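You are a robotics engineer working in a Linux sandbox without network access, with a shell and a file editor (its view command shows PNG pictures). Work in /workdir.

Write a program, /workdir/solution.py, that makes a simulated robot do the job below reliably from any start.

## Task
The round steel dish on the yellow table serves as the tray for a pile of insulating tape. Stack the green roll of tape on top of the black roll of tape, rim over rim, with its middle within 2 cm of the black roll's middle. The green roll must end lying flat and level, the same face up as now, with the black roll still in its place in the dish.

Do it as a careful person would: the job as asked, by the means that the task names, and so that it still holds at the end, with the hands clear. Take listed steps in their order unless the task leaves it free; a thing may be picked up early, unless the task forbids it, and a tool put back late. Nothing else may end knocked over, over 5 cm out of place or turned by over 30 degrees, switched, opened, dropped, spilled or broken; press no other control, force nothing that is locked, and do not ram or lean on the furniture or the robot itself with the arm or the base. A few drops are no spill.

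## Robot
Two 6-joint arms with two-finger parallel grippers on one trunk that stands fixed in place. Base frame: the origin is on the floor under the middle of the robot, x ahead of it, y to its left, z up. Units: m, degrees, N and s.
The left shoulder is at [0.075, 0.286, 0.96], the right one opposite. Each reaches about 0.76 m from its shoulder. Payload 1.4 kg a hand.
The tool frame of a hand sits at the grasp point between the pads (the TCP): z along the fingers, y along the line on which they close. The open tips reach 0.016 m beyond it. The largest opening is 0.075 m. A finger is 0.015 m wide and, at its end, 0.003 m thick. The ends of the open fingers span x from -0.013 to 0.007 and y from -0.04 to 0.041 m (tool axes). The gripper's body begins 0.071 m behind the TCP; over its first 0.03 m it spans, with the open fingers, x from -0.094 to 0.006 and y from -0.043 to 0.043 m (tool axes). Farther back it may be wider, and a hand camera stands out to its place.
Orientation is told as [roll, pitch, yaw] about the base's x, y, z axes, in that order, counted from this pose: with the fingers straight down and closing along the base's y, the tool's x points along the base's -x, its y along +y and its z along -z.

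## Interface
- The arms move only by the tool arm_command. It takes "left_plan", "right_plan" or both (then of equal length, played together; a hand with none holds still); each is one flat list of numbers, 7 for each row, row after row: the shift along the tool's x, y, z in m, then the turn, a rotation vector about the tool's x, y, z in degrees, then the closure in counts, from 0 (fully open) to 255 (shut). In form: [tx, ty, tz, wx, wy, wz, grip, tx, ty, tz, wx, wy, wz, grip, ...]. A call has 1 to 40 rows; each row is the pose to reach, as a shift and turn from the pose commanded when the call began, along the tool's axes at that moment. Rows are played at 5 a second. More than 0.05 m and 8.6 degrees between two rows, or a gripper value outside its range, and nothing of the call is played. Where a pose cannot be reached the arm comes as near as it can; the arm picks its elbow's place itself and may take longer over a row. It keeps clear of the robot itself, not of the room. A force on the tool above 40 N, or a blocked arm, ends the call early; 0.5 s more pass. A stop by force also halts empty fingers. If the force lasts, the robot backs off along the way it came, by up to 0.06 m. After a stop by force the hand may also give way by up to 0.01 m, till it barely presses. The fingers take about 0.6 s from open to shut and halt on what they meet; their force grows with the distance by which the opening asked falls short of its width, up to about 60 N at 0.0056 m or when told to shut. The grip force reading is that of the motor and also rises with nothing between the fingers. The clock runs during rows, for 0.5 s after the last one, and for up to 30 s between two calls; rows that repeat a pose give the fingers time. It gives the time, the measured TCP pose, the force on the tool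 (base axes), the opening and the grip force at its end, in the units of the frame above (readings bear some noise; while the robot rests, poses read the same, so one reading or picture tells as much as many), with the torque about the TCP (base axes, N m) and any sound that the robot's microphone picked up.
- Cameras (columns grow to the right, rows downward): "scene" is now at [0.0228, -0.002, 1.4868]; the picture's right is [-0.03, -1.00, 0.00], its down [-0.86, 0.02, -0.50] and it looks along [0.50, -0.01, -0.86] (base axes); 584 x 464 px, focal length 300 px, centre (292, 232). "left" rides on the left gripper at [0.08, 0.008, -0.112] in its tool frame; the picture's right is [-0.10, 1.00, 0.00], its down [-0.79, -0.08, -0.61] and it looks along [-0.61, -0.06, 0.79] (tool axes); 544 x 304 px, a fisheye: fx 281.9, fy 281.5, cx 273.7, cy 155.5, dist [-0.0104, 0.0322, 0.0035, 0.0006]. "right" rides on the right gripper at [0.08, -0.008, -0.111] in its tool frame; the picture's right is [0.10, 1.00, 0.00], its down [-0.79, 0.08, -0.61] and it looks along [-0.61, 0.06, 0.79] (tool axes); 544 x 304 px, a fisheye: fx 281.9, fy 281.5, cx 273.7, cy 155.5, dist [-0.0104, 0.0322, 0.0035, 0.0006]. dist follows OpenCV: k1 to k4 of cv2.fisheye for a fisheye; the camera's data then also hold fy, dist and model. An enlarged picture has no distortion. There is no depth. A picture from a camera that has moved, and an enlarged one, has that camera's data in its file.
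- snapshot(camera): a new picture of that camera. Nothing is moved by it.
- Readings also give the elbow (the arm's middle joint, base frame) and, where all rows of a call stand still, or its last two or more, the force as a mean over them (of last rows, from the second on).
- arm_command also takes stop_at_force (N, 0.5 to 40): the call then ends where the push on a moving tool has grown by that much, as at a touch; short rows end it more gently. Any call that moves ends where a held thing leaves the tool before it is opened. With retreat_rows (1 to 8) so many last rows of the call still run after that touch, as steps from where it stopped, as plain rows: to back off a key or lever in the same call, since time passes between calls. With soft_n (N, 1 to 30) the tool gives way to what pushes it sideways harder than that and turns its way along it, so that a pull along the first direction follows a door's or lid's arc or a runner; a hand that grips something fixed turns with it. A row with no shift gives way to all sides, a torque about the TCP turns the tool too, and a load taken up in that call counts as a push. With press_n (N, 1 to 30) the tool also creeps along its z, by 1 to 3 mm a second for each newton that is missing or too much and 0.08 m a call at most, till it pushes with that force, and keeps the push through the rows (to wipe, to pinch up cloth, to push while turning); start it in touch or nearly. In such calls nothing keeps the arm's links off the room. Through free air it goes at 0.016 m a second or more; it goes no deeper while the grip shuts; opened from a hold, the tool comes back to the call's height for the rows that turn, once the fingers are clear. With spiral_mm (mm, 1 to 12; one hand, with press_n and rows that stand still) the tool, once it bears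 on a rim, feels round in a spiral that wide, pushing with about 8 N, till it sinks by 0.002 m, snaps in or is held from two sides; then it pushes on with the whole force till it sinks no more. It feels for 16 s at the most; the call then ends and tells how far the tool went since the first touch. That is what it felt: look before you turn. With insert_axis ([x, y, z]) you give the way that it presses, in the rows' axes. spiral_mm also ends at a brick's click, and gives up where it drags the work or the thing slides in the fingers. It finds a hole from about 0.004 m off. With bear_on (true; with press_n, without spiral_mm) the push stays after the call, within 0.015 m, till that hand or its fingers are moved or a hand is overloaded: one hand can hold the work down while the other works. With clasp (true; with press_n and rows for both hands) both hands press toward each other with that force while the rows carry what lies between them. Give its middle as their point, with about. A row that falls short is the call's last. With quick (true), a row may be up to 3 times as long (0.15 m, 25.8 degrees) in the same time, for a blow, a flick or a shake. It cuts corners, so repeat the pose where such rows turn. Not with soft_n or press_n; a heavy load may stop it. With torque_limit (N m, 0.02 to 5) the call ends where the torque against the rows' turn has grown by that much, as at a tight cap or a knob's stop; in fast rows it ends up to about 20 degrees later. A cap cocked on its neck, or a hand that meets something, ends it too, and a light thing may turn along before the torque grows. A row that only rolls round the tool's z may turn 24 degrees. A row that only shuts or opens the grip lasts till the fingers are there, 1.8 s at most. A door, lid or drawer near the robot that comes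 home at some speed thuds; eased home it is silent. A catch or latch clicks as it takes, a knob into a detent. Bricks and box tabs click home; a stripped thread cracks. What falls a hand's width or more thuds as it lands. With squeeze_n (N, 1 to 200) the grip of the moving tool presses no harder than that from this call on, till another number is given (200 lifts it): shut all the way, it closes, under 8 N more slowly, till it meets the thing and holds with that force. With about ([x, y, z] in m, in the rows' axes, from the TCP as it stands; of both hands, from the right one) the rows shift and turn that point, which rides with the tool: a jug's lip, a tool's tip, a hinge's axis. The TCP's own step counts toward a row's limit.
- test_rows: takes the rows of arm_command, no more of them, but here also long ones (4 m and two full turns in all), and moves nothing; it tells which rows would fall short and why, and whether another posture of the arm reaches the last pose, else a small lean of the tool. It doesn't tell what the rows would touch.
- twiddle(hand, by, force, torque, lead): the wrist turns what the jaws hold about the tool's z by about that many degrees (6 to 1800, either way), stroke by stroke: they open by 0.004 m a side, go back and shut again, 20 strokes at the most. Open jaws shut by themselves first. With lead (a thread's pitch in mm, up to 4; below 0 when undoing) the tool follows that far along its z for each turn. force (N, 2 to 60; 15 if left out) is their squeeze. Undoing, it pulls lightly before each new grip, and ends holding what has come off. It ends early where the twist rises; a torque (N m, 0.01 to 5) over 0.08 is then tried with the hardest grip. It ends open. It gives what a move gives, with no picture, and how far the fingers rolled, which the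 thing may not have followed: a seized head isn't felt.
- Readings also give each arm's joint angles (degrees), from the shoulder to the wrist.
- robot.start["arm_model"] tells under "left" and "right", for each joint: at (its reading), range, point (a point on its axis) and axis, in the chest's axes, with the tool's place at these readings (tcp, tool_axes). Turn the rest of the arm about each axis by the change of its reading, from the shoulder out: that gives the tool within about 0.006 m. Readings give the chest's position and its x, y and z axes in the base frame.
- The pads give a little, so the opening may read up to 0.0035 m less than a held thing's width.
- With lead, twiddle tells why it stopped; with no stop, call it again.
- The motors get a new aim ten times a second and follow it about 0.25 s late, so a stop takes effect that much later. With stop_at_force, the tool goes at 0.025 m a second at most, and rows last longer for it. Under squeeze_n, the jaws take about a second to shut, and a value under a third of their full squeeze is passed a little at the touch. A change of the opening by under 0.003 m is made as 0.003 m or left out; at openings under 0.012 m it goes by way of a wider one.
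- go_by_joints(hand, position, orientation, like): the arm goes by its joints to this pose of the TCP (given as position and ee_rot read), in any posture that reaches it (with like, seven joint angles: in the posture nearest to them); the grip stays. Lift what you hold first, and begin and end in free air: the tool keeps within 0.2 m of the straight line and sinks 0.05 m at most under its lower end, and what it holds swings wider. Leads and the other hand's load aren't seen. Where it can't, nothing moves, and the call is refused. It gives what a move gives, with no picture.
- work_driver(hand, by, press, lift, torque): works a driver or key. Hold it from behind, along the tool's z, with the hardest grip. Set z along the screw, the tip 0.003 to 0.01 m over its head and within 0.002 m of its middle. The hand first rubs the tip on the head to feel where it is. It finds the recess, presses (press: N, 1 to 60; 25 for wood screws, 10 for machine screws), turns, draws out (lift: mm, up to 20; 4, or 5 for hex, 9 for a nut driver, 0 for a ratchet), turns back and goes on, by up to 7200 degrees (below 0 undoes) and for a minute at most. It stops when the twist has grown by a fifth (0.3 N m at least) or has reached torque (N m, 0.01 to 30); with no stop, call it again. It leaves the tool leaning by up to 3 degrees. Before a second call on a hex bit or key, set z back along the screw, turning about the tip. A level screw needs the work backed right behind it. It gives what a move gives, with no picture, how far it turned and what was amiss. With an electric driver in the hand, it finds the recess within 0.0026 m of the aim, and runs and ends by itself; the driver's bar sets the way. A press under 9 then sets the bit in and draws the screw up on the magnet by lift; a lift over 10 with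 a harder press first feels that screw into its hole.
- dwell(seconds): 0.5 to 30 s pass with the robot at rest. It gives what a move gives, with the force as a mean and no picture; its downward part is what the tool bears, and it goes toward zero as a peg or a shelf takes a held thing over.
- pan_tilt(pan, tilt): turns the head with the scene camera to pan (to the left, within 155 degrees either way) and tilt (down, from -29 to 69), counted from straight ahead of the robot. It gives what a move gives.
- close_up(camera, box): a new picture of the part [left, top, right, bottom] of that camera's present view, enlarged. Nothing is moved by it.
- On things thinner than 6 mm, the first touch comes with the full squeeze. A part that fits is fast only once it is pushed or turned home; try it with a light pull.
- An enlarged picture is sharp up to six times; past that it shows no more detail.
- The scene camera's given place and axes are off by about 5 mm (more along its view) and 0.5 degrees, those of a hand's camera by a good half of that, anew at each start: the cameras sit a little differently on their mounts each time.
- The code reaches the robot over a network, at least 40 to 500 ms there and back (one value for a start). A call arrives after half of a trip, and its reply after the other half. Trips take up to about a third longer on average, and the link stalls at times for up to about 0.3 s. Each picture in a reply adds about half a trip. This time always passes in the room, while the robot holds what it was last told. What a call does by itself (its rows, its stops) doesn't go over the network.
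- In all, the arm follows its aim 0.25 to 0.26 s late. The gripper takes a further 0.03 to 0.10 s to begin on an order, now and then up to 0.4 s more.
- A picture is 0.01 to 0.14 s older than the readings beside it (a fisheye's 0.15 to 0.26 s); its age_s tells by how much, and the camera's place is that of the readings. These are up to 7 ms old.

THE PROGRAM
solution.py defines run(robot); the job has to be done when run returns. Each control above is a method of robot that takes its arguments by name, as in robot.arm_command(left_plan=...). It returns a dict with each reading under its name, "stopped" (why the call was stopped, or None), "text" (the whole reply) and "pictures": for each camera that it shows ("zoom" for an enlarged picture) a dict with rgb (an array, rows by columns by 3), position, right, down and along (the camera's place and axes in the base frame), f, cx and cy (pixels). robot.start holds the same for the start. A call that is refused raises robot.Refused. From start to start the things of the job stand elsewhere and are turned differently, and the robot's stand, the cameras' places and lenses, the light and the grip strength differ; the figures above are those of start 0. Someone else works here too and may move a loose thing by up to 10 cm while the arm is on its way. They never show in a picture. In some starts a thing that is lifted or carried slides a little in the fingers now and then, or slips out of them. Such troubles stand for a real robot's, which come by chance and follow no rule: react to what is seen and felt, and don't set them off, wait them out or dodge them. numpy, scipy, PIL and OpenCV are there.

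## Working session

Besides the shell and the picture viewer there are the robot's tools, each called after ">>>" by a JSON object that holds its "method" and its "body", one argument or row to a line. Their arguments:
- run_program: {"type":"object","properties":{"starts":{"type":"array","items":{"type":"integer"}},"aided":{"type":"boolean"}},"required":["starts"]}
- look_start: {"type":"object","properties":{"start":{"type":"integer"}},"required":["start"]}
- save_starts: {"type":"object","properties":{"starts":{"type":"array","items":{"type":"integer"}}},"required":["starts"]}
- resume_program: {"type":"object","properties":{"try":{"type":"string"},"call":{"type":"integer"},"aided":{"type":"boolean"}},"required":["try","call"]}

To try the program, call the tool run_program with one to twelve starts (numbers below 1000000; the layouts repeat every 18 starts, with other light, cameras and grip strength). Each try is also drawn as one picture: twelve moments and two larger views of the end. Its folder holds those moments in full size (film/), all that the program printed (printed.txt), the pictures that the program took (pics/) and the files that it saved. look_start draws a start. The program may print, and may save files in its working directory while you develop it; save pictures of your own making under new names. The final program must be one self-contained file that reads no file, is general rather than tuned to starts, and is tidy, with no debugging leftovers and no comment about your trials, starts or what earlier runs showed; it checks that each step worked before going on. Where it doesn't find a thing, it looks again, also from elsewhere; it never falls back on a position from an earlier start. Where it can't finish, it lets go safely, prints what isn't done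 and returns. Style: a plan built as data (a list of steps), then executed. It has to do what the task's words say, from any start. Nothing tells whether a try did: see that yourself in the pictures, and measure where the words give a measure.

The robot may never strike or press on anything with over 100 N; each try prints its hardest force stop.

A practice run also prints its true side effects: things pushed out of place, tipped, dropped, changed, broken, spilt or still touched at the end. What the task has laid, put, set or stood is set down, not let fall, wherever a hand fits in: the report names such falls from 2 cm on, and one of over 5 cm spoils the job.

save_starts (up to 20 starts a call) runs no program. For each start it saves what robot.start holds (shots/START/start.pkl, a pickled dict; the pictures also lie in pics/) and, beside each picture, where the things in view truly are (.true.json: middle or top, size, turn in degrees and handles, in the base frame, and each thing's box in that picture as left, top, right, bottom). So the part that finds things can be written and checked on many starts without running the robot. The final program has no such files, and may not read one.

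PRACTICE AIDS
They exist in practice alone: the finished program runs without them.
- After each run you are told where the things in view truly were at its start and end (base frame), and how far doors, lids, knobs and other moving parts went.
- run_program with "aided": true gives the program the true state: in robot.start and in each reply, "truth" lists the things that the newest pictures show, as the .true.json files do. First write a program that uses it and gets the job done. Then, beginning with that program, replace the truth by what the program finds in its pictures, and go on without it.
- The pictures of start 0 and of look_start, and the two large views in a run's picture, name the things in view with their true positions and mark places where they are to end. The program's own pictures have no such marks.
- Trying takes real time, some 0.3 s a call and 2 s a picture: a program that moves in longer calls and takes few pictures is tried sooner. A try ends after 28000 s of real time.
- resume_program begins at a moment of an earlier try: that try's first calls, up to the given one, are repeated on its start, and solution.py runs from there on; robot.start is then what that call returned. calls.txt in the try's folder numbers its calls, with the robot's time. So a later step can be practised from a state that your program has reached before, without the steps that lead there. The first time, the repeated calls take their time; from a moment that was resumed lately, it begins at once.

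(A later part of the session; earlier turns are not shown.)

>>> {"method": "run_program", "body": {
  "starts": [7,15,18,14,4],
  "aided": true
}}

```text
start 7: the program ran to its end; ended at 102 s after 71 calls; force stops 0; side effects: none; picture: runs/019_start7/film.png
truly, at the start (base frame, m): insulating tape middle [0.576, -0.114, 0.769], turned 128.0 degrees; insulating tape middle [0.621, 0.072, 0.783], turned -45.0 degrees; masking tape middle [0.441, 0.175, 0.772], turned -45.0 degrees; left table drawer middle [0.371, 0.322, 0.658], slid to 0.0 (shut 0.0, open 0.34); steel parts dish middle [0.621, 0.072, 0.781], turned -45.0 degrees
truly, at the end (base frame, m): insulating tape middle [0.626, 0.076, 0.802], turned 127.0 degrees; insulating tape middle [0.623, 0.076, 0.783], turned -43.0 degrees; masking tape middle [0.441, 0.175, 0.772], turned -45.0 degrees; socket switch middle [0.334, 0.577, 0.794], turned to -12.0 degrees (shut -12.0, open 12.0); left table drawer middle [0.371, 0.322, 0.658], slid to 0.0 (shut 0.0, open 0.34)
truly, parts that move: left table drawer slides from 0 (shut) to 340 (open) mm: 0 at the start, 0 to 0 on the way, 0 at the end; socket switch turns from -12 (shut) to 12 (open) degrees: -12 at the start, -12 to -12 on the way, -12 at the end; right table drawer slides from 0 (shut) to 340 (open) mm: 0 at the start, 0 to 0 on the way, 0 at the end; motor shaft turns from 0 (shut) to 360 (open) degrees: 0 at the start, 0 to 0 on the way, 0 at the end; ring clasp turns from 0 (shut) to 70 (open) degrees: 50 at the start, 50 to 50 on the way, 50 at the end; tilt knob turns from -180 (shut) to 90 (open) degrees: -0 at the start, -0 to -0 on the way, -0 at the end
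could not carry it over the black roll: dropped
The green roll lies on the black one.

start 15: the program ran to its end; ended at 104 s after 82 calls; force stops 0; side effects: none; picture: runs/019_start15/film.png
truly, at the start (base frame, m): insulating tape middle [0.72, -0.185, 0.769], turned -132.0 degrees; insulating tape middle [0.598, 0.095, 0.783], turned -45.0 degrees; masking tape middle [0.418, 0.197, 0.772], turned -45.0 degrees; steel parts dish middle [0.598, 0.095, 0.781], turned -45.0 degrees; left table drawer middle [0.336, 0.357, 0.658], slid to 0.0 (shut 0.0, open 0.34)
truly, at the end (base frame, m): insulating tape middle [0.602, 0.094, 0.802], turned -129.0 degrees; insulating tape middle [0.598, 0.095, 0.783], turned -45.0 degrees; masking tape middle [0.418, 0.197, 0.772], turned -45.0 degrees; left table drawer middle [0.336, 0.357, 0.658], slid to 0.0 (shut 0.0, open 0.34); spinner knob middle [0.607, 0.496, 0.777], turned -45.0 degrees
truly, parts that move: left table drawer slides from 0 (shut) to 340 (open) mm: 0 at the start, 0 to 0 on the way, 0 at the end; right table drawer slides from 0 (shut) to 340 (open) mm: 0 at the start, 0 to 0 on the way, 0 at the end; ring clasp turns from 0 (shut) to 70 (open) degrees: 50 at the start, 50 to 50 on the way, 50 at the end; motor shaft turns from 0 (shut) to 360 (open) degrees: 0 at the start, 0 to 0 on the way, 0 at the end
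could not put the fingers round it: the right hand does not see the green roll where it lay
could not carry it over the black roll: dropped
The green roll lies on the black one.

start 18: the program ran to its end; ended at 97 s after 82 calls; force stops 0; side effects: none; picture: runs/019_start18/film.png
truly, at the start (base frame, m): insulating tape middle [0.596, -0.158, 0.769], turned 13.0 degrees; insulating tape middle [0.496, 0.126, 0.783], turned -45.0 degrees; masking tape middle [0.316, 0.228, 0.772], turned -45.0 degrees; steel parts dish middle [0.496, 0.126, 0.781], turned -45.0 degrees; left table drawer middle [0.336, 0.286, 0.658], slid to 0.0 (shut 0.0, open 0.34)
truly, at the end (base frame, m): insulating tape middle [0.5, 0.125, 0.802], turned 68.0 degrees; insulating tape middle [0.495, 0.127, 0.783], turned -45.0 degrees; masking tape middle [0.316, 0.228, 0.772], turned -45.0 degrees; socket switch middle [0.299, 0.542, 0.794], turned to -12.0 degrees (shut -12.0, open 12.0); left table drawer middle [0.336, 0.286, 0.658], slid to 0.0 (shut 0.0, open 0.34); steel parts dish middle [0.496, 0.126, 0.781], turned -45.0 degrees; spinner knob middle [0.607, 0.425, 0.777], turned -45.0 degrees; parts tub middle [0.594, 0.465, 0.78], turned 173.0 degrees; guard nut middle [0.613, 0.488, 0.77], turned -37.0 degrees
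truly, parts that move: left table drawer slides from 0 (shut) to 340 (open) mm: 0 at the start, 0 to 0 on the way, 0 at the end; socket switch turns from -12 (shut) to 12 (open) degrees: -12 at the start, -12 to -12 on the way, -12 at the end; right table drawer slides from 0 (shut) to 340 (open) mm: 0 at the start, 0 to 0 on the way, 0 at the end; ring clasp turns from 0 (shut) to 70 (open) degrees: 50 at the start, 50 to 50 on the way, 50 at the end; motor shaft turns from 0 (shut) to 360 (open) degrees: 0 at the start, 0 to 0 on the way, 0 at the end; tilt knob turns from -180 (shut) to 90 (open) degrees: -0 at the start, -0 to -0 on the way, -0 at the end
could not look closely at it: the right hand does not see the green roll where it lay
could not carry it over the black roll: dropped
The green roll lies on the black one.

start 14: the program ran to its end; ended at 95 s after 67 calls; force stops 0; side effects: none; picture: runs/019_start14/film.png
truly, at the start (base frame, m): insulating tape middle [0.66, 0.005, 0.769], turned 102.0 degrees; insulating tape middle [0.537, 0.156, 0.783], turned -45.0 degrees; masking tape middle [0.357, 0.258, 0.772], turned -45.0 degrees; steel parts dish middle [0.537, 0.156, 0.781], turned -45.0 degrees; left table drawer middle [0.406, 0.286, 0.658], slid to 0.0 (shut 0.0, open 0.34); socket switch middle [0.369, 0.542, 0.794], turned to -12.0 degrees (shut -12.0, open 12.0)
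truly, at the end (base frame, m): insulating tape middle [0.542, 0.157, 0.802], turned 99.0 degrees; insulating tape middle [0.537, 0.156, 0.783], turned -45.0 degrees; masking tape middle [0.357, 0.258, 0.772], turned -45.0 degrees; socket switch middle [0.369, 0.542, 0.794], turned to -12.0 degrees (shut -12.0, open 12.0); left table drawer middle [0.406, 0.286, 0.658], slid to 0.0 (shut 0.0, open 0.34); steel parts dish middle [0.537, 0.156, 0.781], turned -45.0 degrees
truly, parts that move: left table drawer slides from 0 (shut) to 340 (open) mm: 0 at the start, 0 to 0 on the way, 0 at the end; socket switch turns from -12 (shut) to 12 (open) degrees: -12 at the start, -12 to -12 on the way, -12 at the end; right table drawer slides from 0 (shut) to 340 (open) mm: 0 at the start, 0 to 0 on the way, 0 at the end; tilt knob turns from -180 (shut) to 90 (open) degrees: -0 at the start, -0 to -0 on the way, -0 at the end; motor shaft turns from 0 (shut) to 360 (open) degrees: 0 at the start, 0 to 0 on the way, 0 at the end
could not carry it over the black roll: dropped
The green roll lies on the black one.

start 4: the program ran to its end; ended at 127 s after 82 calls; force stops 0; side effects: none; picture: runs/019_start4/film.png
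truly, at the start (base frame, m): insulating tape middle [0.6, 0.104, 0.769], turned 90.0 degrees; insulating tape middle [0.497, 0.196, 0.783], turned -45.0 degrees; masking tape middle [0.317, 0.299, 0.772], turned -45.0 degrees; steel parts dish middle [0.497, 0.196, 0.781], turned -45.0 degrees; left table drawer middle [0.336, 0.357, 0.658], slid to 0.0 (shut 0.0, open 0.34); socket switch middle [0.298, 0.613, 0.794], turned to -12.0 degrees (shut -12.0, open 12.0); spinner knob middle [0.607, 0.496, 0.777], turned -45.0 degrees; parts tub middle [0.593, 0.536, 0.78], turned 173.0 degrees; guard nut middle [0.612, 0.559, 0.77], turned -37.0 degrees
truly, at the end (base frame, m): insulating tape middle [0.502, 0.195, 0.802], turned 88.0 degrees; insulating tape middle [0.496, 0.196, 0.783], turned -45.0 degrees; masking tape middle [0.317, 0.299, 0.772], turned -45.0 degrees; left table drawer middle [0.336, 0.357, 0.658], slid to 0.0 (shut 0.0, open 0.34); socket switch middle [0.298, 0.613, 0.794], turned to -12.0 degrees (shut -12.0, open 12.0); steel parts dish middle [0.497, 0.196, 0.781], turned -45.0 degrees; spinner knob middle [0.607, 0.496, 0.777], turned -45.0 degrees
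truly, parts that move: left table drawer slides from 0 (shut) to 340 (open) mm: 0 at the start, 0 to 0 on the way, 0 at the end; socket switch turns from -12 (shut) to 12 (open) degrees: -12 at the start, -12 to -12 on the way, -12 at the end; right table drawer slides from 0 (shut) to 340 (open) mm: 0 at the start, 0 to 0 on the way, 0 at the end; motor shaft turns from 0 (shut) to 360 (open) degrees: 0 at the start, 0 to 0 on the way, 0 at the end; ring clasp turns from 0 (shut) to 70 (open) degrees: 50 at the start, 50 to 50 on the way, 50 at the end; tilt knob turns from -180 (shut) to 90 (open) degrees: -0 at the start, -0 to -0 on the way, -0 at the end; fan motor turns from -15 (shut) to 23 (open) degrees: 20.2 at the start, 20.2 to 20.2 on the way, 20.2 at the end
could not put the fingers round it: the left hand does not see the green roll where it lay
could not carry it over the black roll: dropped
The green roll lies on the black one.
```

```bash
cd /workdir && wc -l core.py && sed -n 1,330p core.py
```

```text
955 core.py
"""Stack the green roll of tape on the black roll that lies in the steel dish.

The head camera finds both rolls and the free table. One hand takes the green roll across its
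outside, leaning as far as the reach asks, and its own camera guides the last centimetres of both
the pick and the set-down. A roll that lies too far out is first pulled nearer with a fingertip.
"""
from collections import namedtuple
from functools import partial
from itertools import product

import cv2
import numpy as np
from scipy import ndimage
from scipy.optimize import least_squares
from scipy.spatial.transform import Rotation

# The things (m).
ROLL_RADIUS, ROLL_HEIGHT = 0.0311, 0.019
CORE_OUTER, CORE_INNER = 0.0204, 0.0173
DISH_RADIUS, DISH_HEIGHT, DISH_FLOOR = 0.075, 0.042, 0.014
CLUTTER_HEIGHT = 0.045

# The gripper (m, tool axes).
TIP = np.array([0.006, 0.0, 0.016])
PAD = np.array([0.0, 0.0, 0.009])
TIP_SPREAD = 0.0395
FINGER_SECTIONS = [(0.016, -0.005, 0.003), (-0.005, -0.025, 0.008), (-0.03, -0.047, 0.019),
                   (-0.06, -0.094, 0.031)]  # z, far x, thickness
OPENING, LENS_HOUSING = 0.075, 0.011
OPEN, SHUT = 0, 255

# The way of working.
SQUEEZE = 50
TIP_CLEARANCE = 0.005
APPROACH = 0.14
CARRY_HEIGHT = 0.06
ROUNDS = 14
PATIENCE = 5  # how often the same setback is borne

UP = np.array([0.0, 0.0, 1.0])
FINGERS_DOWN = np.diag([-1.0, 1.0, -1.0])
ANGLES = np.linspace(0, 2 * np.pi, 72, endpoint=False)

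Pose = namedtuple("Pose", "position axes")
Roll = namedtuple("Roll", "top normal")
Stance = namedtuple("Stance", "heading lean spin", defaults=[0])
Way = namedtuple("Way", "pose_of opening leans lean_cost spare swerves spins approach",
                 defaults=[(0, -12, 12, -24, 24, -36, 36, -50, 50), (0,), APPROACH])
Step = namedtuple("Step", "name action arguments", defaults=[()])


class Setback(Exception):
    """A step did not work out: the job goes on from a fresh look at the table."""


# ---------------------------------------------------------------- geometry

def unit(v):
    return v / (np.linalg.norm(v, axis=-1, keepdims=True) + 1e-12)


def turn(axis, degrees):
    return cv2.Rodrigues(np.asarray(axis, float) * np.radians(degrees))[0]


def rotation_vector(matrix):
    return Rotation.from_matrix(matrix).as_rotvec(degrees=True)


def angle_between(a, b):
    return np.degrees(np.arccos(np.clip(a @ b, -1, 1)))


def swing(a, b):
    """The smallest rotation that takes direction a to direction b."""
    return turn(unit(np.cross(a, b)), angle_between(a, b))


def level(v):
    return v * [1, 1, 0]


def direction(heading):
    return turn(UP, heading)[:, 0]


def spokes(normal, angles=ANGLES):
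    a = unit(np.cross([0.0, 1.0, 0.0], normal))
    return np.outer(np.cos(angles), a) + np.outer(np.sin(angles), np.cross(normal, a))


def stance_axes(stance):
    """Tool axes with the fingers leaning from the vertical toward the heading."""
    return turn(UP, stance.heading) @ turn([0, -1, 0], stance.lean) @ FINGERS_DOWN @ turn(UP, stance.spin)


def shifted(pose, by):
    return Pose(pose.position + by, pose.axes)


def backed(pose, distance):
    return shifted(pose, -distance * pose.axes[:, 2])


def in_base(pose, roll):
    return Roll(pose.position + pose.axes @ roll.top, pose.axes @ roll.normal)


def in_tool(pose, roll):
    return Roll((roll.top - pose.position) @ pose.axes, roll.normal @ pose.axes)


def lies_flat(roll, within=5):
    return angle_between(roll.normal, UP) < within


def near(point, distance):
    return lambda roll: np.linalg.norm(roll.top - point) < distance


def grasp_pose(roll, stance):
    """The pads on both sides of the roll's axis, the tips just above its lower face."""
    axes = swing(UP, roll.normal) @ stance_axes(stance)
    depth = ROLL_HEIGHT - TIP_CLEARANCE + roll.normal @ axes @ (TIP - PAD)
    return Pose(roll.top - depth * roll.normal - axes @ PAD, axes)


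def rest_pose(held, seat, stance):
    """The pose that sets the held roll (tool frame) on top of the seat, its far side raised by stance.lean."""
    axes = swing(held.normal @ FINGERS_DOWN, UP) @ FINGERS_DOWN
    axes = turn(UP, stance.heading) @ turn([0, -1, 0], stance.lean) @ axes
    lift = ROLL_RADIUS * np.sin(np.radians(abs(stance.lean)))
    return Pose(seat.top + lift * UP - axes @ (held.top - ROLL_HEIGHT * held.normal), axes)


def fingertip_pose(short, dip, roll, stance):
    """The shut fingertips so far short of the roll's middle and so far below its upper face."""
    axes = stance_axes(stance)
    point = roll.top - short * direction(stance.heading) - dip * UP
    return Pose(point - axes @ [-0.001, 0, TIP[2]], axes)


def off_lean(best):
    return lambda stance, pose: abs(angle_between(pose.axes[:, 2], -UP) - best)


# The ways to get hold of the roll: by its outside, in its hole, or on the near side of its face.
# Each tells the stances that it allows, what they cost, and how much reach the arm must have to spare.
GRASP = Way(grasp_pose, OPENING, range(10, 49, 2), off_lean(34), 0.012)
GRASP_TILTED = Way(grasp_pose, OPENING, range(-8, 53, 4), off_lean(0), 0.006, swerves=range(-110, 111, 10))
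HOOK = Way(partial(fingertip_pose, 0.005, 0.005), 0, range(38, 67, 4), off_lean(38), 0.006, spins=(-90, 90))
DRAG = Way(partial(fingertip_pose, 0.02, 0.003), 0, (58, 62, 66), off_lean(58), 0, spins=(-90, 90))


def way_to_rest(held, spare):
    return Way(partial(rest_pose, held), OPENING, (0, 2, 4, 6), lambda stance, _: 2.5 * stance.lean, spare,
               approach=0.05)


# ---------------------------------------------------------------- pictures

class View:
    """A picture without distortion, with the place of its camera."""

    def __init__(self, picture, camera=None):
        self.rgb = picture["rgb"].astype(np.float32)
        self.origin, self.axes = camera or camera_pose(picture)
        self.f = picture["f"]
        self.centre = np.array([picture["cx"], picture["cy"]]) - 0.5
        self.size = np.array(self.rgb.shape[1::-1])

    def project(self, points):
        v = (points - self.origin) @ self.axes
        return self.centre + self.f * v[..., :2] / np.maximum(v[..., 2:], 1e-3)

    def rays(self, pixels):
        v = (pixels - self.centre) / self.f
        return unit(np.c_[v, np.ones(len(v))] @ self.axes.T)

    def shows(self, pixels):
        return np.all((pixels > 2) & (pixels < self.size - 3), axis=-1)

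    def colour(self, points):
        return np.median(sample(self.rgb, self.project(points)[None])[0], axis=0)


def camera_pose(picture):
    axes = np.array([picture[k] for k in ("right", "down", "along")]).T
    return Pose(np.array(picture["position"], float), Rotation.from_matrix(axes).as_matrix())


def sample(image, pixels):
    return cv2.remap(image, pixels.astype(np.float32), None, cv2.INTER_LINEAR, borderMode=cv2.BORDER_REPLICATE)


def is_green(rgb):
    return rgb[..., 1] > 1.13 * np.maximum(rgb[..., 0], rgb[..., 2]) + 3


def is_yellow(rgb):
    red, green, blue = np.moveaxis(rgb, -1, 0)
    return (blue < 0.68 * red) & (green > 0.65 * red) & (green < 1.05 * red) & (red > 40)


def has_colour(view, roll, colour):
    face = view.colour(roll.top + (ROLL_RADIUS + CORE_OUTER) / 2 * spokes(roll.normal))
    if colour == "green":
        wall = view.colour(roll.top - np.outer([0.3, 0.5, 0.7], roll.normal) * ROLL_HEIGHT
                           + ROLL_RADIUS * unit(np.cross(np.cross(roll.normal, view.origin - roll.top), roll.normal)))
        return is_green(face) or is_green(wall)
    core = view.colour(roll.top + (CORE_OUTER + CORE_INNER) / 2 * spokes(roll.normal))
    return not is_green(face) and not is_yellow(face) and face[0] < 0.75 * core[0] and core[0] > core[2]


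def circle_poses(rays, radius):
    """The two poses (centre from the camera, normal) of a circle seen along these rays, and the misfit."""
    mean = unit(rays.mean(axis=0))
    basis = swing(UP, mean)
    local = rays @ basis
    xy = local[:, :2] / local[:, 2:]
    scale = np.abs(xy).max()
    x, y = (xy / scale).T
    terms = np.c_[x * x, x * y, y * y, x, y]
    k = np.linalg.lstsq(terms, np.ones(len(x)), rcond=None)[0]
    misfit = np.std(terms @ k) / 2
    k = k / scale ** np.array([2, 2, 2, 1, 1])
    cone = np.array([[k[0], k[1] / 2, k[3] / 2], [k[1] / 2, k[2], k[4] / 2], [k[3] / 2, k[4] / 2, -1]])
    (low, middle, high), vectors = np.linalg.eigh(cone)
    if middle <= 0:
        return [], misfit
    axis, _, across = (basis @ vectors).T
    g, h = np.sqrt((high - middle) / (high - low)), np.sqrt((middle - low) / (high - low))
    poses = []
    for sign in (1, -1):
        normal = sign * g * across + h * axis
        centre = radius / np.sqrt(-high * low) * (sign * g * low * across + h * high * axis)
        centre *= np.sign(centre @ mean)
        poses.append((centre, -normal * np.sign(normal @ centre)))
    return poses, misfit


def guesses_from_cores(view, up):
    """Rough poses of rolls, best first, from pale ellipses that may be their card cores."""
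    red = cv2.GaussianBlur(view.rgb[..., 0], (0, 0), 0.7)
    guesses = []
    for threshold in np.geomspace(25, 190, 12):
        contours, tree = cv2.findContours((red > threshold).astype(np.uint8), cv2.RETR_CCOMP, cv2.CHAIN_APPROX_NONE)
        for index, contour in enumerate(contours):
            if tree[0, index, 3] >= 0 or not 30 < len(contour) < 1500:
                continue
            hull = cv2.convexHull(contour)[:, 0]
            poses, misfit = circle_poses(view.rays(hull), CORE_OUTER) if len(hull) >= 12 else ([], 1)
            if poses and misfit < 0.04:
                centre, normal = max(poses, key=lambda pose: pose[1] @ up)
                if normal @ up > 0.6:
                    guesses.append((misfit, Roll(view.origin + centre, normal)))
    return [roll for _, roll in sorted(guesses, key=lambda guess: guess[0])]


def moved(roll, x):
    """The roll shifted by x[:3] (mm) and tilted by x[3:] (degrees)."""
    tilt = np.radians(x[3:]) @ spokes(roll.normal, np.array([0, np.pi / 2]))
    return Roll(roll.top + x[:3] / 1000, unit(roll.normal + tilt))


def guesses_from_green(view, up):
    """Rough poses of the green roll from the outlines of the largest green patches."""
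    mask = ndimage.binary_opening(is_green(cv2.GaussianBlur(view.rgb, (0, 0), 1)), iterations=2)
    contours = cv2.findContours(mask.astype(np.uint8), cv2.RETR_EXTERNAL, cv2.CHAIN_APPROX_NONE)[0]
    sides = np.c_[np.cos(ANGLES), np.sin(ANGLES)].T
    guesses = []
    for contour in sorted(contours, key=cv2.contourArea, reverse=True)[:2]:
        if len(contour) < 60:
            continue
        rays = view.rays(contour[:, 0])
        ray = unit(rays.mean(axis=0))
        distance = ROLL_RADIUS / np.linalg.norm(rays - ray, axis=1).max()
        first = Roll(view.origin + distance * ray + ROLL_HEIGHT / 2 * up, up)
        extents = (contour[:, 0] @ sides).max(axis=0)

        def misfit(x):
            roll = moved(first, x)
            rim = roll.top + ROLL_RADIUS * spokes(roll.normal)
            pixels = view.project(np.r_[rim, rim - ROLL_HEIGHT * roll.normal])
            return np.r_[(pixels @ sides).max(axis=0) - extents, x[3:] / 5]

        guesses.append(moved(first, least_squares(misfit, np.zeros(5), loss="soft_l1", max_nfev=40).x))
    return guesses


def edge_shifts(image, pixels, normals, width):
    """How far along each normal a grey image falls, or a colour image changes, most steeply; and where clearly so."""
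    steps = np.linspace(-width, width, 41)
    line = pixels[:, None] + steps[:, None] * normals[:, None]
    fall = sample(image, line - normals[:, None]) - sample(image, line + normals[:, None])
    if image.ndim == 3:
        fall = np.linalg.norm(fall, axis=-1) * (1 - 0.5 * (steps / width) ** 2)
    peak = fall.max(axis=1)
    near_peak = np.abs(steps - steps[fall.argmax(axis=1)][:, None]) < 2
    weight = np.clip(fall - 0.7 * peak[:, None], 0, None) * near_peak
    return weight @ steps / (weight.sum(axis=1) + 1e-9), peak > max(3, 0.1 * np.percentile(peak, 75))


def visible_edges(roll, sight, colour):
    """The edges that show from that side of the roll, as rows of (kind, radius, depth, angle, along the axis)."""
    height = sight @ roll.normal
    x, y = spokes(roll.normal, np.array([0, np.pi / 2])) @ sight
    edges = []
    if height > 0:
        edges += [(kind, radius, 0, angle, 0) for kind, radius in ((0, CORE_OUTER), (1, CORE_INNER))
                  for angle in ANGLES]
    if colour == "green":
        near = x * np.cos(ANGLES) + y * np.sin(ANGLES) > ROLL_RADIUS
        edges += [(2, ROLL_RADIUS, 0, angle, 0) for angle in ANGLES[near | (height > 0)]]
        edges += [(2, ROLL_RADIUS, ROLL_HEIGHT, angle, 0) for angle in ANGLES[near == (height > -ROLL_HEIGHT)]]
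        if np.hypot(x, y) > 0.3 * np.linalg.norm(sight):
            half = np.arccos(min(1, ROLL_RADIUS / np.hypot(x, y)))
            edges += [(3, ROLL_RADIUS, depth, np.arctan2(y, x) + side * half, 1)
                      for side in (-1, 1) for depth in np.linspace(0.1, 0.9, 10) * ROLL_HEIGHT]
    return np.array(edges).reshape(-1, 5).T


def fit_roll(view, guess, colour):
    """Fit the core's two edges, and a green roll's outline, to the picture: the roll and the share that fits."""
    red = cv2.GaussianBlur(view.rgb[..., 0], (0, 0), 0.8)
    colours = cv2.GaussianBlur(16 * np.sqrt(view.rgb), (0, 0), 1.0)
    x = np.zeros(5)
    for search in (0.003, 0.002, 0.001, 0.0008):
        roll = moved(guess, x)
        sight = view.origin - roll.top
```

```bash
cd /workdir && sed -n 330,680p core.py
```

```text
        sight = view.origin - roll.top
        kind, radius, depth, angle, upright = visible_edges(roll, sight, colour)
        if len(kind) == 0:
            return guess, 0

        def outline(x, step=0.0):
            roll = moved(guess, x)
            out = radius[:, None] * spokes(roll.normal, angle + step * (1 - upright))
            return view.project(roll.top + out - np.outer(depth + 0.1 * step * upright, roll.normal))

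        pixels = outline(x)
        middles = view.project(roll.top - np.outer(kind > 1, roll.normal) * ROLL_HEIGHT / 2)
        normals = unit(outline(x, 0.01) - pixels)[:, ::-1] * [1, -1]
        normals *= np.sign(np.sum(normals * (pixels - middles), axis=1))[:, None]
        scale = view.f / np.linalg.norm(sight)
        shifts, used = np.zeros(len(kind)), view.shows(pixels)
        for k, image in enumerate((red, -red, colours, colours)):
            part = kind == k
            if part.any():
                shifts[part], clear = edge_shifts(image, pixels[part], normals[part], max(2.5, search * scale))
                used[part] &= clear

        def errors(x):
            return np.sum((outline(x) - pixels) * normals, axis=1) - shifts

        tolerance = max(1.2, 0.0004 * scale)
        x = least_squares(lambda x: np.r_[errors(x)[used], x[3:] / 10], x,
                          loss="cauchy", f_scale=0.6 * tolerance, max_nfev=20).x
    fits = used & (np.abs(errors(x)) < tolerance)
    outer, inner, rims, sides = (fits[kind == k].mean() if k in kind else 0 for k in range(4))
    weights = [np.clip(4 * unit(sight) @ roll.normal - 0.4, 1e-3, 1), 2 in kind, 0.4 * (3 in kind)]
    return moved(guess, x), np.average([min(outer, inner), rims, sides], weights=weights)


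def find_roll(view, colour, up, is_likely, hints=()):
    """The roll of that colour that fits the picture best, or None, and the share of its edges that fits."""
    guesses = [roll for roll in guesses_from_cores(view, up) if is_likely(roll) and has_colour(view, roll, colour)]
    guesses = guesses[:4] + [Roll(hint.top + rise * up, hint.normal) for rise in (0, 0.003, -0.003, 0.006, -0.006)
                             for hint in hints] + (guesses_from_green(view, up) if colour == "green" else [])
    best, best_share = None, 0.5
    for guess in filter(is_likely, guesses):
        roll, share = fit_roll(view, guess, colour)
        if share > best_share and is_likely(roll) and has_colour(view, roll, colour):
            best, best_share = roll, share
        if best_share > 0.85:
            break
    return best, best_share


def find_fingertip(red, expected):
    """The pixel of the dark fingertip that points up in the picture near the expected one, or None."""
    left, top = np.round(expected).astype(int) - [40, 36]
    patch = cv2.GaussianBlur(red, (0, 0), 1)[top:top + 84, left:left + 80]
    dark, light = np.percentile(patch[-10:], 20), np.percentile(patch[:12], 25)
    if light < 1.4 * dark + 10:
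        return None
    labels = ndimage.label(patch < dark + 0.45 * (light - dark))[0]
    rows, columns = np.nonzero(labels == np.bincount(labels[-1], minlength=2)[1:].argmax() + 1)
    if len(rows) == 0 or rows.min() < 4:
        return None
    end = columns[rows < rows.min() + 6]
    return np.array([left + end.mean(), top + rows.min() - 0.5]) if np.ptp(end) < 22 else None


class Table:
    """The free part of the table top, as the head camera shows it."""

    CELL, CORNER, CELLS = 0.005, np.array([0.0, -0.8]), (220, 320)

    def __init__(self, view, green, black):
        self.dish, self.seen_from = black.top, view.origin
        self.height = black.top[2] - ROLL_HEIGHT - DISH_FLOOR
        xy = self.CORNER + self.CELL * np.moveaxis(np.indices(self.CELLS), 0, -1)
        pixels = view.project(np.dstack([xy, np.full(self.CELLS, self.height)]))
        free = is_yellow(sample(view.rgb, pixels)) & view.shows(pixels)
        for top, radius in ((green.top, ROLL_RADIUS + 0.022), (black.top + 0.009 * UP, DISH_RADIUS + 0.015)):
            sight = top - view.origin
            covered = view.origin + sight * (self.height - view.origin[2]) / sight[2]
            for middle in (top, covered):
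                free |= np.linalg.norm(xy - middle[:2], axis=-1) < radius
        free = ~ndimage.binary_opening(~free, iterations=2)
        self.to_border = ndimage.distance_transform_edt(free) * self.CELL
        self.to_clutter = ndimage.distance_transform_edt(free | ~ndimage.binary_fill_holes(free)) * self.CELL
        if free[ndimage.binary_fill_holes(free)].all():
            self.to_clutter[:] = 1.0

    def lookup(self, grid, points):
        cells = (np.atleast_2d(points)[:, :2] - self.CORNER) / self.CELL
        return ndimage.map_coordinates(grid, cells.T, order=1, mode="nearest")

    def gaps(self, points):
        """The gap that a roll at each of these points leaves to the dish and to other things."""
        to_dish = np.linalg.norm(level(np.atleast_2d(points) - self.dish), axis=1) - DISH_RADIUS
        return np.minimum(to_dish, self.lookup(self.to_clutter, points)) - ROLL_RADIUS

    def shifts_to_free_spots(self, start):
        """Shifts from start toward the table's inner part. The near border is not trusted: legs look like the top."""
        ways = self.CORNER + 5 * self.CELL * np.argwhere(self.to_border[::5, ::5] > 0.14) - start[:2]
        shifts = [np.r_[length * unit(way), 0] for length in (0.04, 0.07, 0.1, 0.13, 0.16) for way in ways
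                  if length < np.linalg.norm(way)]
        return [shift for shift in shifts if self.gaps(start + shift) > 0.03]

    def headroom(self, points):
        """The least height of these points above the table or above what lies in the dish."""
        in_dish = np.linalg.norm(level(points - self.dish), axis=1) < DISH_RADIUS
        return (points[:, 2] - np.where(in_dish, self.dish[2], self.height)).min()

    def meets_black_roll(self, points):
        over_it = np.linalg.norm(level(points - self.dish), axis=1) < ROLL_RADIUS + 0.004
        return np.any(over_it & (points[:, 2] < self.dish[2] - 0.001))

    def room(self, points):
        """The least distance of these points from the dish's wall and from other things on the table."""
        height = points[:, 2] - self.height
        from_wall = np.abs(np.linalg.norm(level(points - self.dish), axis=1) - DISH_RADIUS + 0.003) - 0.003
        from_dish = np.maximum(from_wall, height - DISH_HEIGHT)
        from_clutter = np.maximum(self.lookup(self.to_clutter, points), height - CLUTTER_HEIGHT)
        return min(from_dish.min(), from_clutter.min())


# ---------------------------------------------------------------- the arms

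class Chain:
    """An arm's joints, to tell which poses it reaches."""

    def __init__(self, start, hand):
        model = start["arm_model"][hand]
        chest, axes = np.array(start["chest position"]), np.array(start["chest axes"])
        joints = np.linalg.norm(model["axis"], axis=1) > 0.5
        self.limits = (np.array(model["range"]) - np.array(model["at"])[:, None])[joints] + [3, -3]
        self.points = chest + np.array(model["point"])[joints] @ axes
        self.axes = unit(np.array(model["axis"])[joints] @ axes)
        self.tool = Pose(chest + np.array(model["tcp"]) @ axes, (np.array(model["tool_axes"]) @ axes).T)

    def heading_to(self, point):
        x, y, _ = point - self.points[0]
        return np.degrees(np.arctan2(y, x))

    def forward(self, angles):
        rotation, shift, points, axes = np.eye(3), np.zeros(3), [], []
        for point, axis, angle in zip(self.points, self.axes, angles):
            points.append(rotation @ point + shift)
            axes.append(rotation @ axis)
            rotation = rotation @ turn(axis, angle)
            shift = points[-1] - rotation @ point
        return Pose(rotation @ self.tool.position + shift, rotation @ self.tool.axes), np.array(points), np.array(axes)

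    def reaches(self, pose):
        angles = np.zeros(len(self.axes))
        for _ in range(40):
            tool, points, axes = self.forward(angles)
            error = np.r_[pose.position - tool.position, 0.2 * cv2.Rodrigues(pose.axes @ tool.axes.T)[0][:, 0]]
            if np.linalg.norm(error) < 0.001:
                return True
            jacobian = np.vstack([np.cross(axes, tool.position - points).T, 0.2 * axes.T])
            step = np.degrees(np.linalg.solve(jacobian.T @ jacobian + 2e-4 * np.eye(len(angles)), jacobian.T @ error))
            angles = np.clip(angles + step * min(1, 15 / np.abs(step).max()), *self.limits.T)
        return False


class Arm:
    """One arm with its camera. Its poses are true ones, as far as the camera has shown the readings' error."""

    def __init__(self, robot, hand):
        self.robot, self.hand = robot, hand
        self.chain = Chain(robot.start, hand)
        spot = self.chain.points[0] + [0.2, 0.03 if hand == "left" else -0.03, 0.08]
        self.rest = Pose(spot, stance_axes(Stance(0, 15)))  # out of the head camera's way
        self.grip = OPEN
        self.take_readings(robot.start)
        self.aim = self.reading
        picture = robot.start["pictures"][hand]
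        camera = camera_pose(picture)
        self.mount = Pose((camera.position - self.reading.position) @ self.reading.axes,
                          self.reading.axes.T @ camera.axes)
        self.box = [int(picture["cx"]) - 110, 0, int(picture["cx"]) + 110, 220]
        self.skew = np.eye(3)  # the true tool axes in the read ones
        self.lens_shift = None  # the camera's true place less its given one
        self.brightest = 0

    @property
    def pose(self):
        return Pose(self.reading.position, self.reading.axes @ self.skew)

    def take_readings(self, reply):
        axes = Rotation.from_euler("xyz", reply[self.hand + "_ee_rot"], degrees=True).as_matrix() @ FINGERS_DOWN
        self.reading = Pose(np.array(reply[self.hand + "_position"]), axes)
        self.width = reply[self.hand + "_gripper_width"]

    def reaches(self, pose, spare):
        outward = direction(self.chain.heading_to(pose.position))
        return self.chain.reaches(Pose(pose.position + spare * outward, pose.axes @ self.skew.T))

    def within_reach(self, goal):
        """The goal for the motors, drawn in a little where the arm would fall short of it."""
        outward = direction(self.chain.heading_to(goal.position))
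        for less in np.arange(0, 0.021, 0.002):
            if self.chain.reaches(shifted(goal, (0.003 - less) * outward)):
                return shifted(goal, -less * outward)
        raise Setback(f"the {self.hand} arm does not reach that far")

    def housing(self):
        corners = np.array(list(product((-1, 1), (-1, 1), (-2, 0))))
        return self.mount.position + LENS_HOUSING * corners @ self.mount.axes.T

    def hull(self, opening):
        """Points on the fingers and the camera, in tool axes."""
        fingers = [(x, side * (opening / 2 + thickness), z) for z, far, thickness in FINGER_SECTIONS
                   for x in np.linspace(TIP[0], far, 3) for side in (-1, 1)]
        return np.r_[fingers, self.housing(), [self.mount.position * [0.5, 1, 1]]]

    def command(self, rows, **options):
        plan = [float(value) for row in rows for value in row]
        reply = self.robot.arm_command(**{self.hand + "_plan": plan}, **options)
        self.take_readings(reply)
        if reply["stopped"] or "out of reach" in reply["text"]:
            self.aim = self.reading
        if reply["stopped"]:
            raise Setback(f"the {self.hand} arm stopped: {reply['stopped']}")

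    def move(self, pose, speed=0.2, trim=False):
        """Go straight to the pose; with trim, also make up for how far the arm now rests from its aim."""
        goal = Pose(pose.position, pose.axes @ self.skew.T)
        if trim:
            goal = shifted(goal, np.clip(self.aim.position - self.reading.position, -0.015, 0.015))
        goal = self.within_reach(goal)
        shift = (goal.position - self.aim.position) @ self.aim.axes
        twist = rotation_vector(self.aim.axes.T @ goal.axes)
        count = min(int(max(np.linalg.norm(shift) * 6 / speed, np.linalg.norm(twist) / 5)) + 2, 38)
        time = np.linspace(0, 1, count + 1)[1:]
        shares = [*(time - 0.4 * np.sin(2 * np.pi * time) / (2 * np.pi)), 1]
        self.aim = goal
        self.command([[*(share * shift), *(share * twist), self.grip] for share in shares])
        astray = rotation_vector(self.reading.axes.T @ goal.axes)
        if np.linalg.norm(self.reading.position - goal.position) > 0.045 or np.linalg.norm(astray) > 10:
            self.aim = self.reading
            raise Setback(f"the {self.hand} arm does not get where it is sent")

    def set_grip(self, grip):
        self.grip = grip
        self.command([[0, 0, 0, 0, 0, 0, grip]] * 4, squeeze_n=SQUEEZE)
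        if grip == OPEN and self.width < OPENING - 0.005:
            raise Setback(f"the {self.hand} hand does not open")

    def view(self):
        """What the hand camera shows now, in tool axes."""
        picture = self.robot.close_up(camera=self.hand, box=self.box)["pictures"]["zoom"]
        camera = camera_pose(picture)
        axes = camera.axes @ self.mount.axes.T
        self.reading = Pose(camera.position - axes @ self.mount.position, axes)
        if self.lens_shift is None and self.width > OPENING - 0.001:
            self.calibrate(View(picture, self.mount))
        return View(picture, self.mount if self.lens_shift is None else shifted(self.mount, self.lens_shift))

    def calibrate(self, view):
        """Find where the camera truly sits from the open fingertips, which stay dark in every picture."""
        self.brightest = np.maximum(self.brightest, view.rgb[..., 0])
        tips = TIP + np.outer([-1, 1], [0, TIP_SPREAD, 0])
        pixels = [find_fingertip(self.brightest, pixel) for pixel in view.project(tips)]
        if all(pixel is not None for pixel in pixels):
            fit = least_squares(lambda x: (view.project(tips - x / 1000) - pixels).ravel(), np.zeros(3))
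            if np.abs(fit.fun).max() < 1.5 and np.linalg.norm(fit.x) < 13:
                self.lens_shift = fit.x / 1000

    def locate(self, view, colour, expected, may_hide=False):
        """The roll near the expected place. Its known tilt also shows how the hand truly leans."""
        hint = in_tool(self.pose, expected)
        seen, share = find_roll(view, colour, hint.normal, near(hint.top, 0.06), [hint])
        if may_hide and share < 0.7:
            return expected
        if seen is None:
            raise Setback(f"the {self.hand} hand does not see the {colour} roll where it lay")
        if share > 0.8 and angle_between(seen.normal, expected.normal @ self.reading.axes) < 12:
            self.skew = self.skew @ swing(seen.normal, hint.normal)
        roll = in_base(self.pose, seen)
        return Roll(roll.top, expected.normal) if angle_between(roll.normal, expected.normal) < 5 else roll

    def holds(self):
        return self.grip == SHUT and self.width > 0.005

    def held_roll(self, view, before):
        """The green roll between the fingers, in tool axes; as it was before where it is hidden."""
        if not self.holds():
            raise Setback("the green roll is not between the fingers")
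        seen, share = find_roll(view, "green", before.normal, near(PAD, 0.04), [before])
        return seen if share > 0.7 else before


# ---------------------------------------------------------------- the job

class Job:
    def __init__(self, robot):
        self.robot = robot
        self.arms = [Arm(robot, hand) for hand in ("left", "right")]
        self.green = self.black = self.table = None  # as the head camera saw them
        self.offset = np.zeros(3)  # where a hand finds a thing, less where the head camera does
        self.arm = self.stance = None
        self.target = self.seat = None  # the green and the black roll as the hand saw them
        self.held = self.taken_at = None  # the gripped roll in tool axes, and the pose in which it was taken
        self.laid = self.pile_checked = False

    # ----- looking at the table

    def zoom(self, view, point, half_size):
        pixel = view.project(point)
        half = half_size * view.f / np.linalg.norm(point - view.origin) * view.size / view.size[1]
        half = np.maximum(half, view.size / 12)
        if not view.shows(pixel):
            return None
        pixel = np.clip(pixel, half, view.size - half)
        box = [int(value) for value in (*(pixel - half), *(pixel + half))]
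        return View(self.robot.close_up(camera="scene", box=box)["pictures"]["zoom"])

    def search(self, view):
        """Look through the space within reach, part by part, then closely at each roll found."""
        shoulder = np.mean([arm.chain.points[0] for arm in self.arms], axis=0)
        found = {}

        def is_likely(roll):
            return abs(roll.top[2] - shoulder[2] + 0.15) < 0.2

        for ahead, aside in ((0.5, 0), (0.55, -0.3), (0.55, 0.3), (0.3, 0.25), (0.3, -0.25), (0.8, 0)):
            part = self.zoom(view, shoulder + [ahead, aside, -0.15], 0.24)
            for colour in sorted({"green", "black"} - set(found)) if part else ():
                rough = find_roll(part, colour, UP, is_likely)[0]
                close = rough and self.zoom(view, rough.top, 0.1)
                roll = close and find_roll(close, colour, UP, is_likely, [rough])[0]
                if roll:
                    found[colour] = Roll(roll.top, UP if lies_flat(roll) else roll.normal)
            if "green" in found and self.black and near(self.black.top, DISH_RADIUS)(found["green"]):
                found["black"] = self.black  # the green roll hides it now
            if len(found) == 2:
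                break
        return found

    def survey(self):
        """Find both rolls and the free table; where one is missing, look again from another side."""
        for pan, tilt in ((0, 52), (25, 58), (-25, 58), (0, 40)):
            self.robot.pan_tilt(pan=pan, tilt=tilt)
            view = View(self.robot.snapshot(camera="scene")["pictures"]["scene"])
            found = self.search(view)
            if len(found) == 2:
                self.green, self.black = found["green"], found["black"]
                self.table = Table(view, self.green, self.black)
                return
        raise Setback("the head camera does not find both rolls")

    def is_stacked(self):
        """Whether the green roll was laid on the black one, and the head camera saw it flat and in line with it."""
        miss = self.green.top - ROLL_HEIGHT * UP - self.black.top
        across = np.linalg.norm(np.cross(miss, unit(self.black.top - self.table.seen_from)))
```

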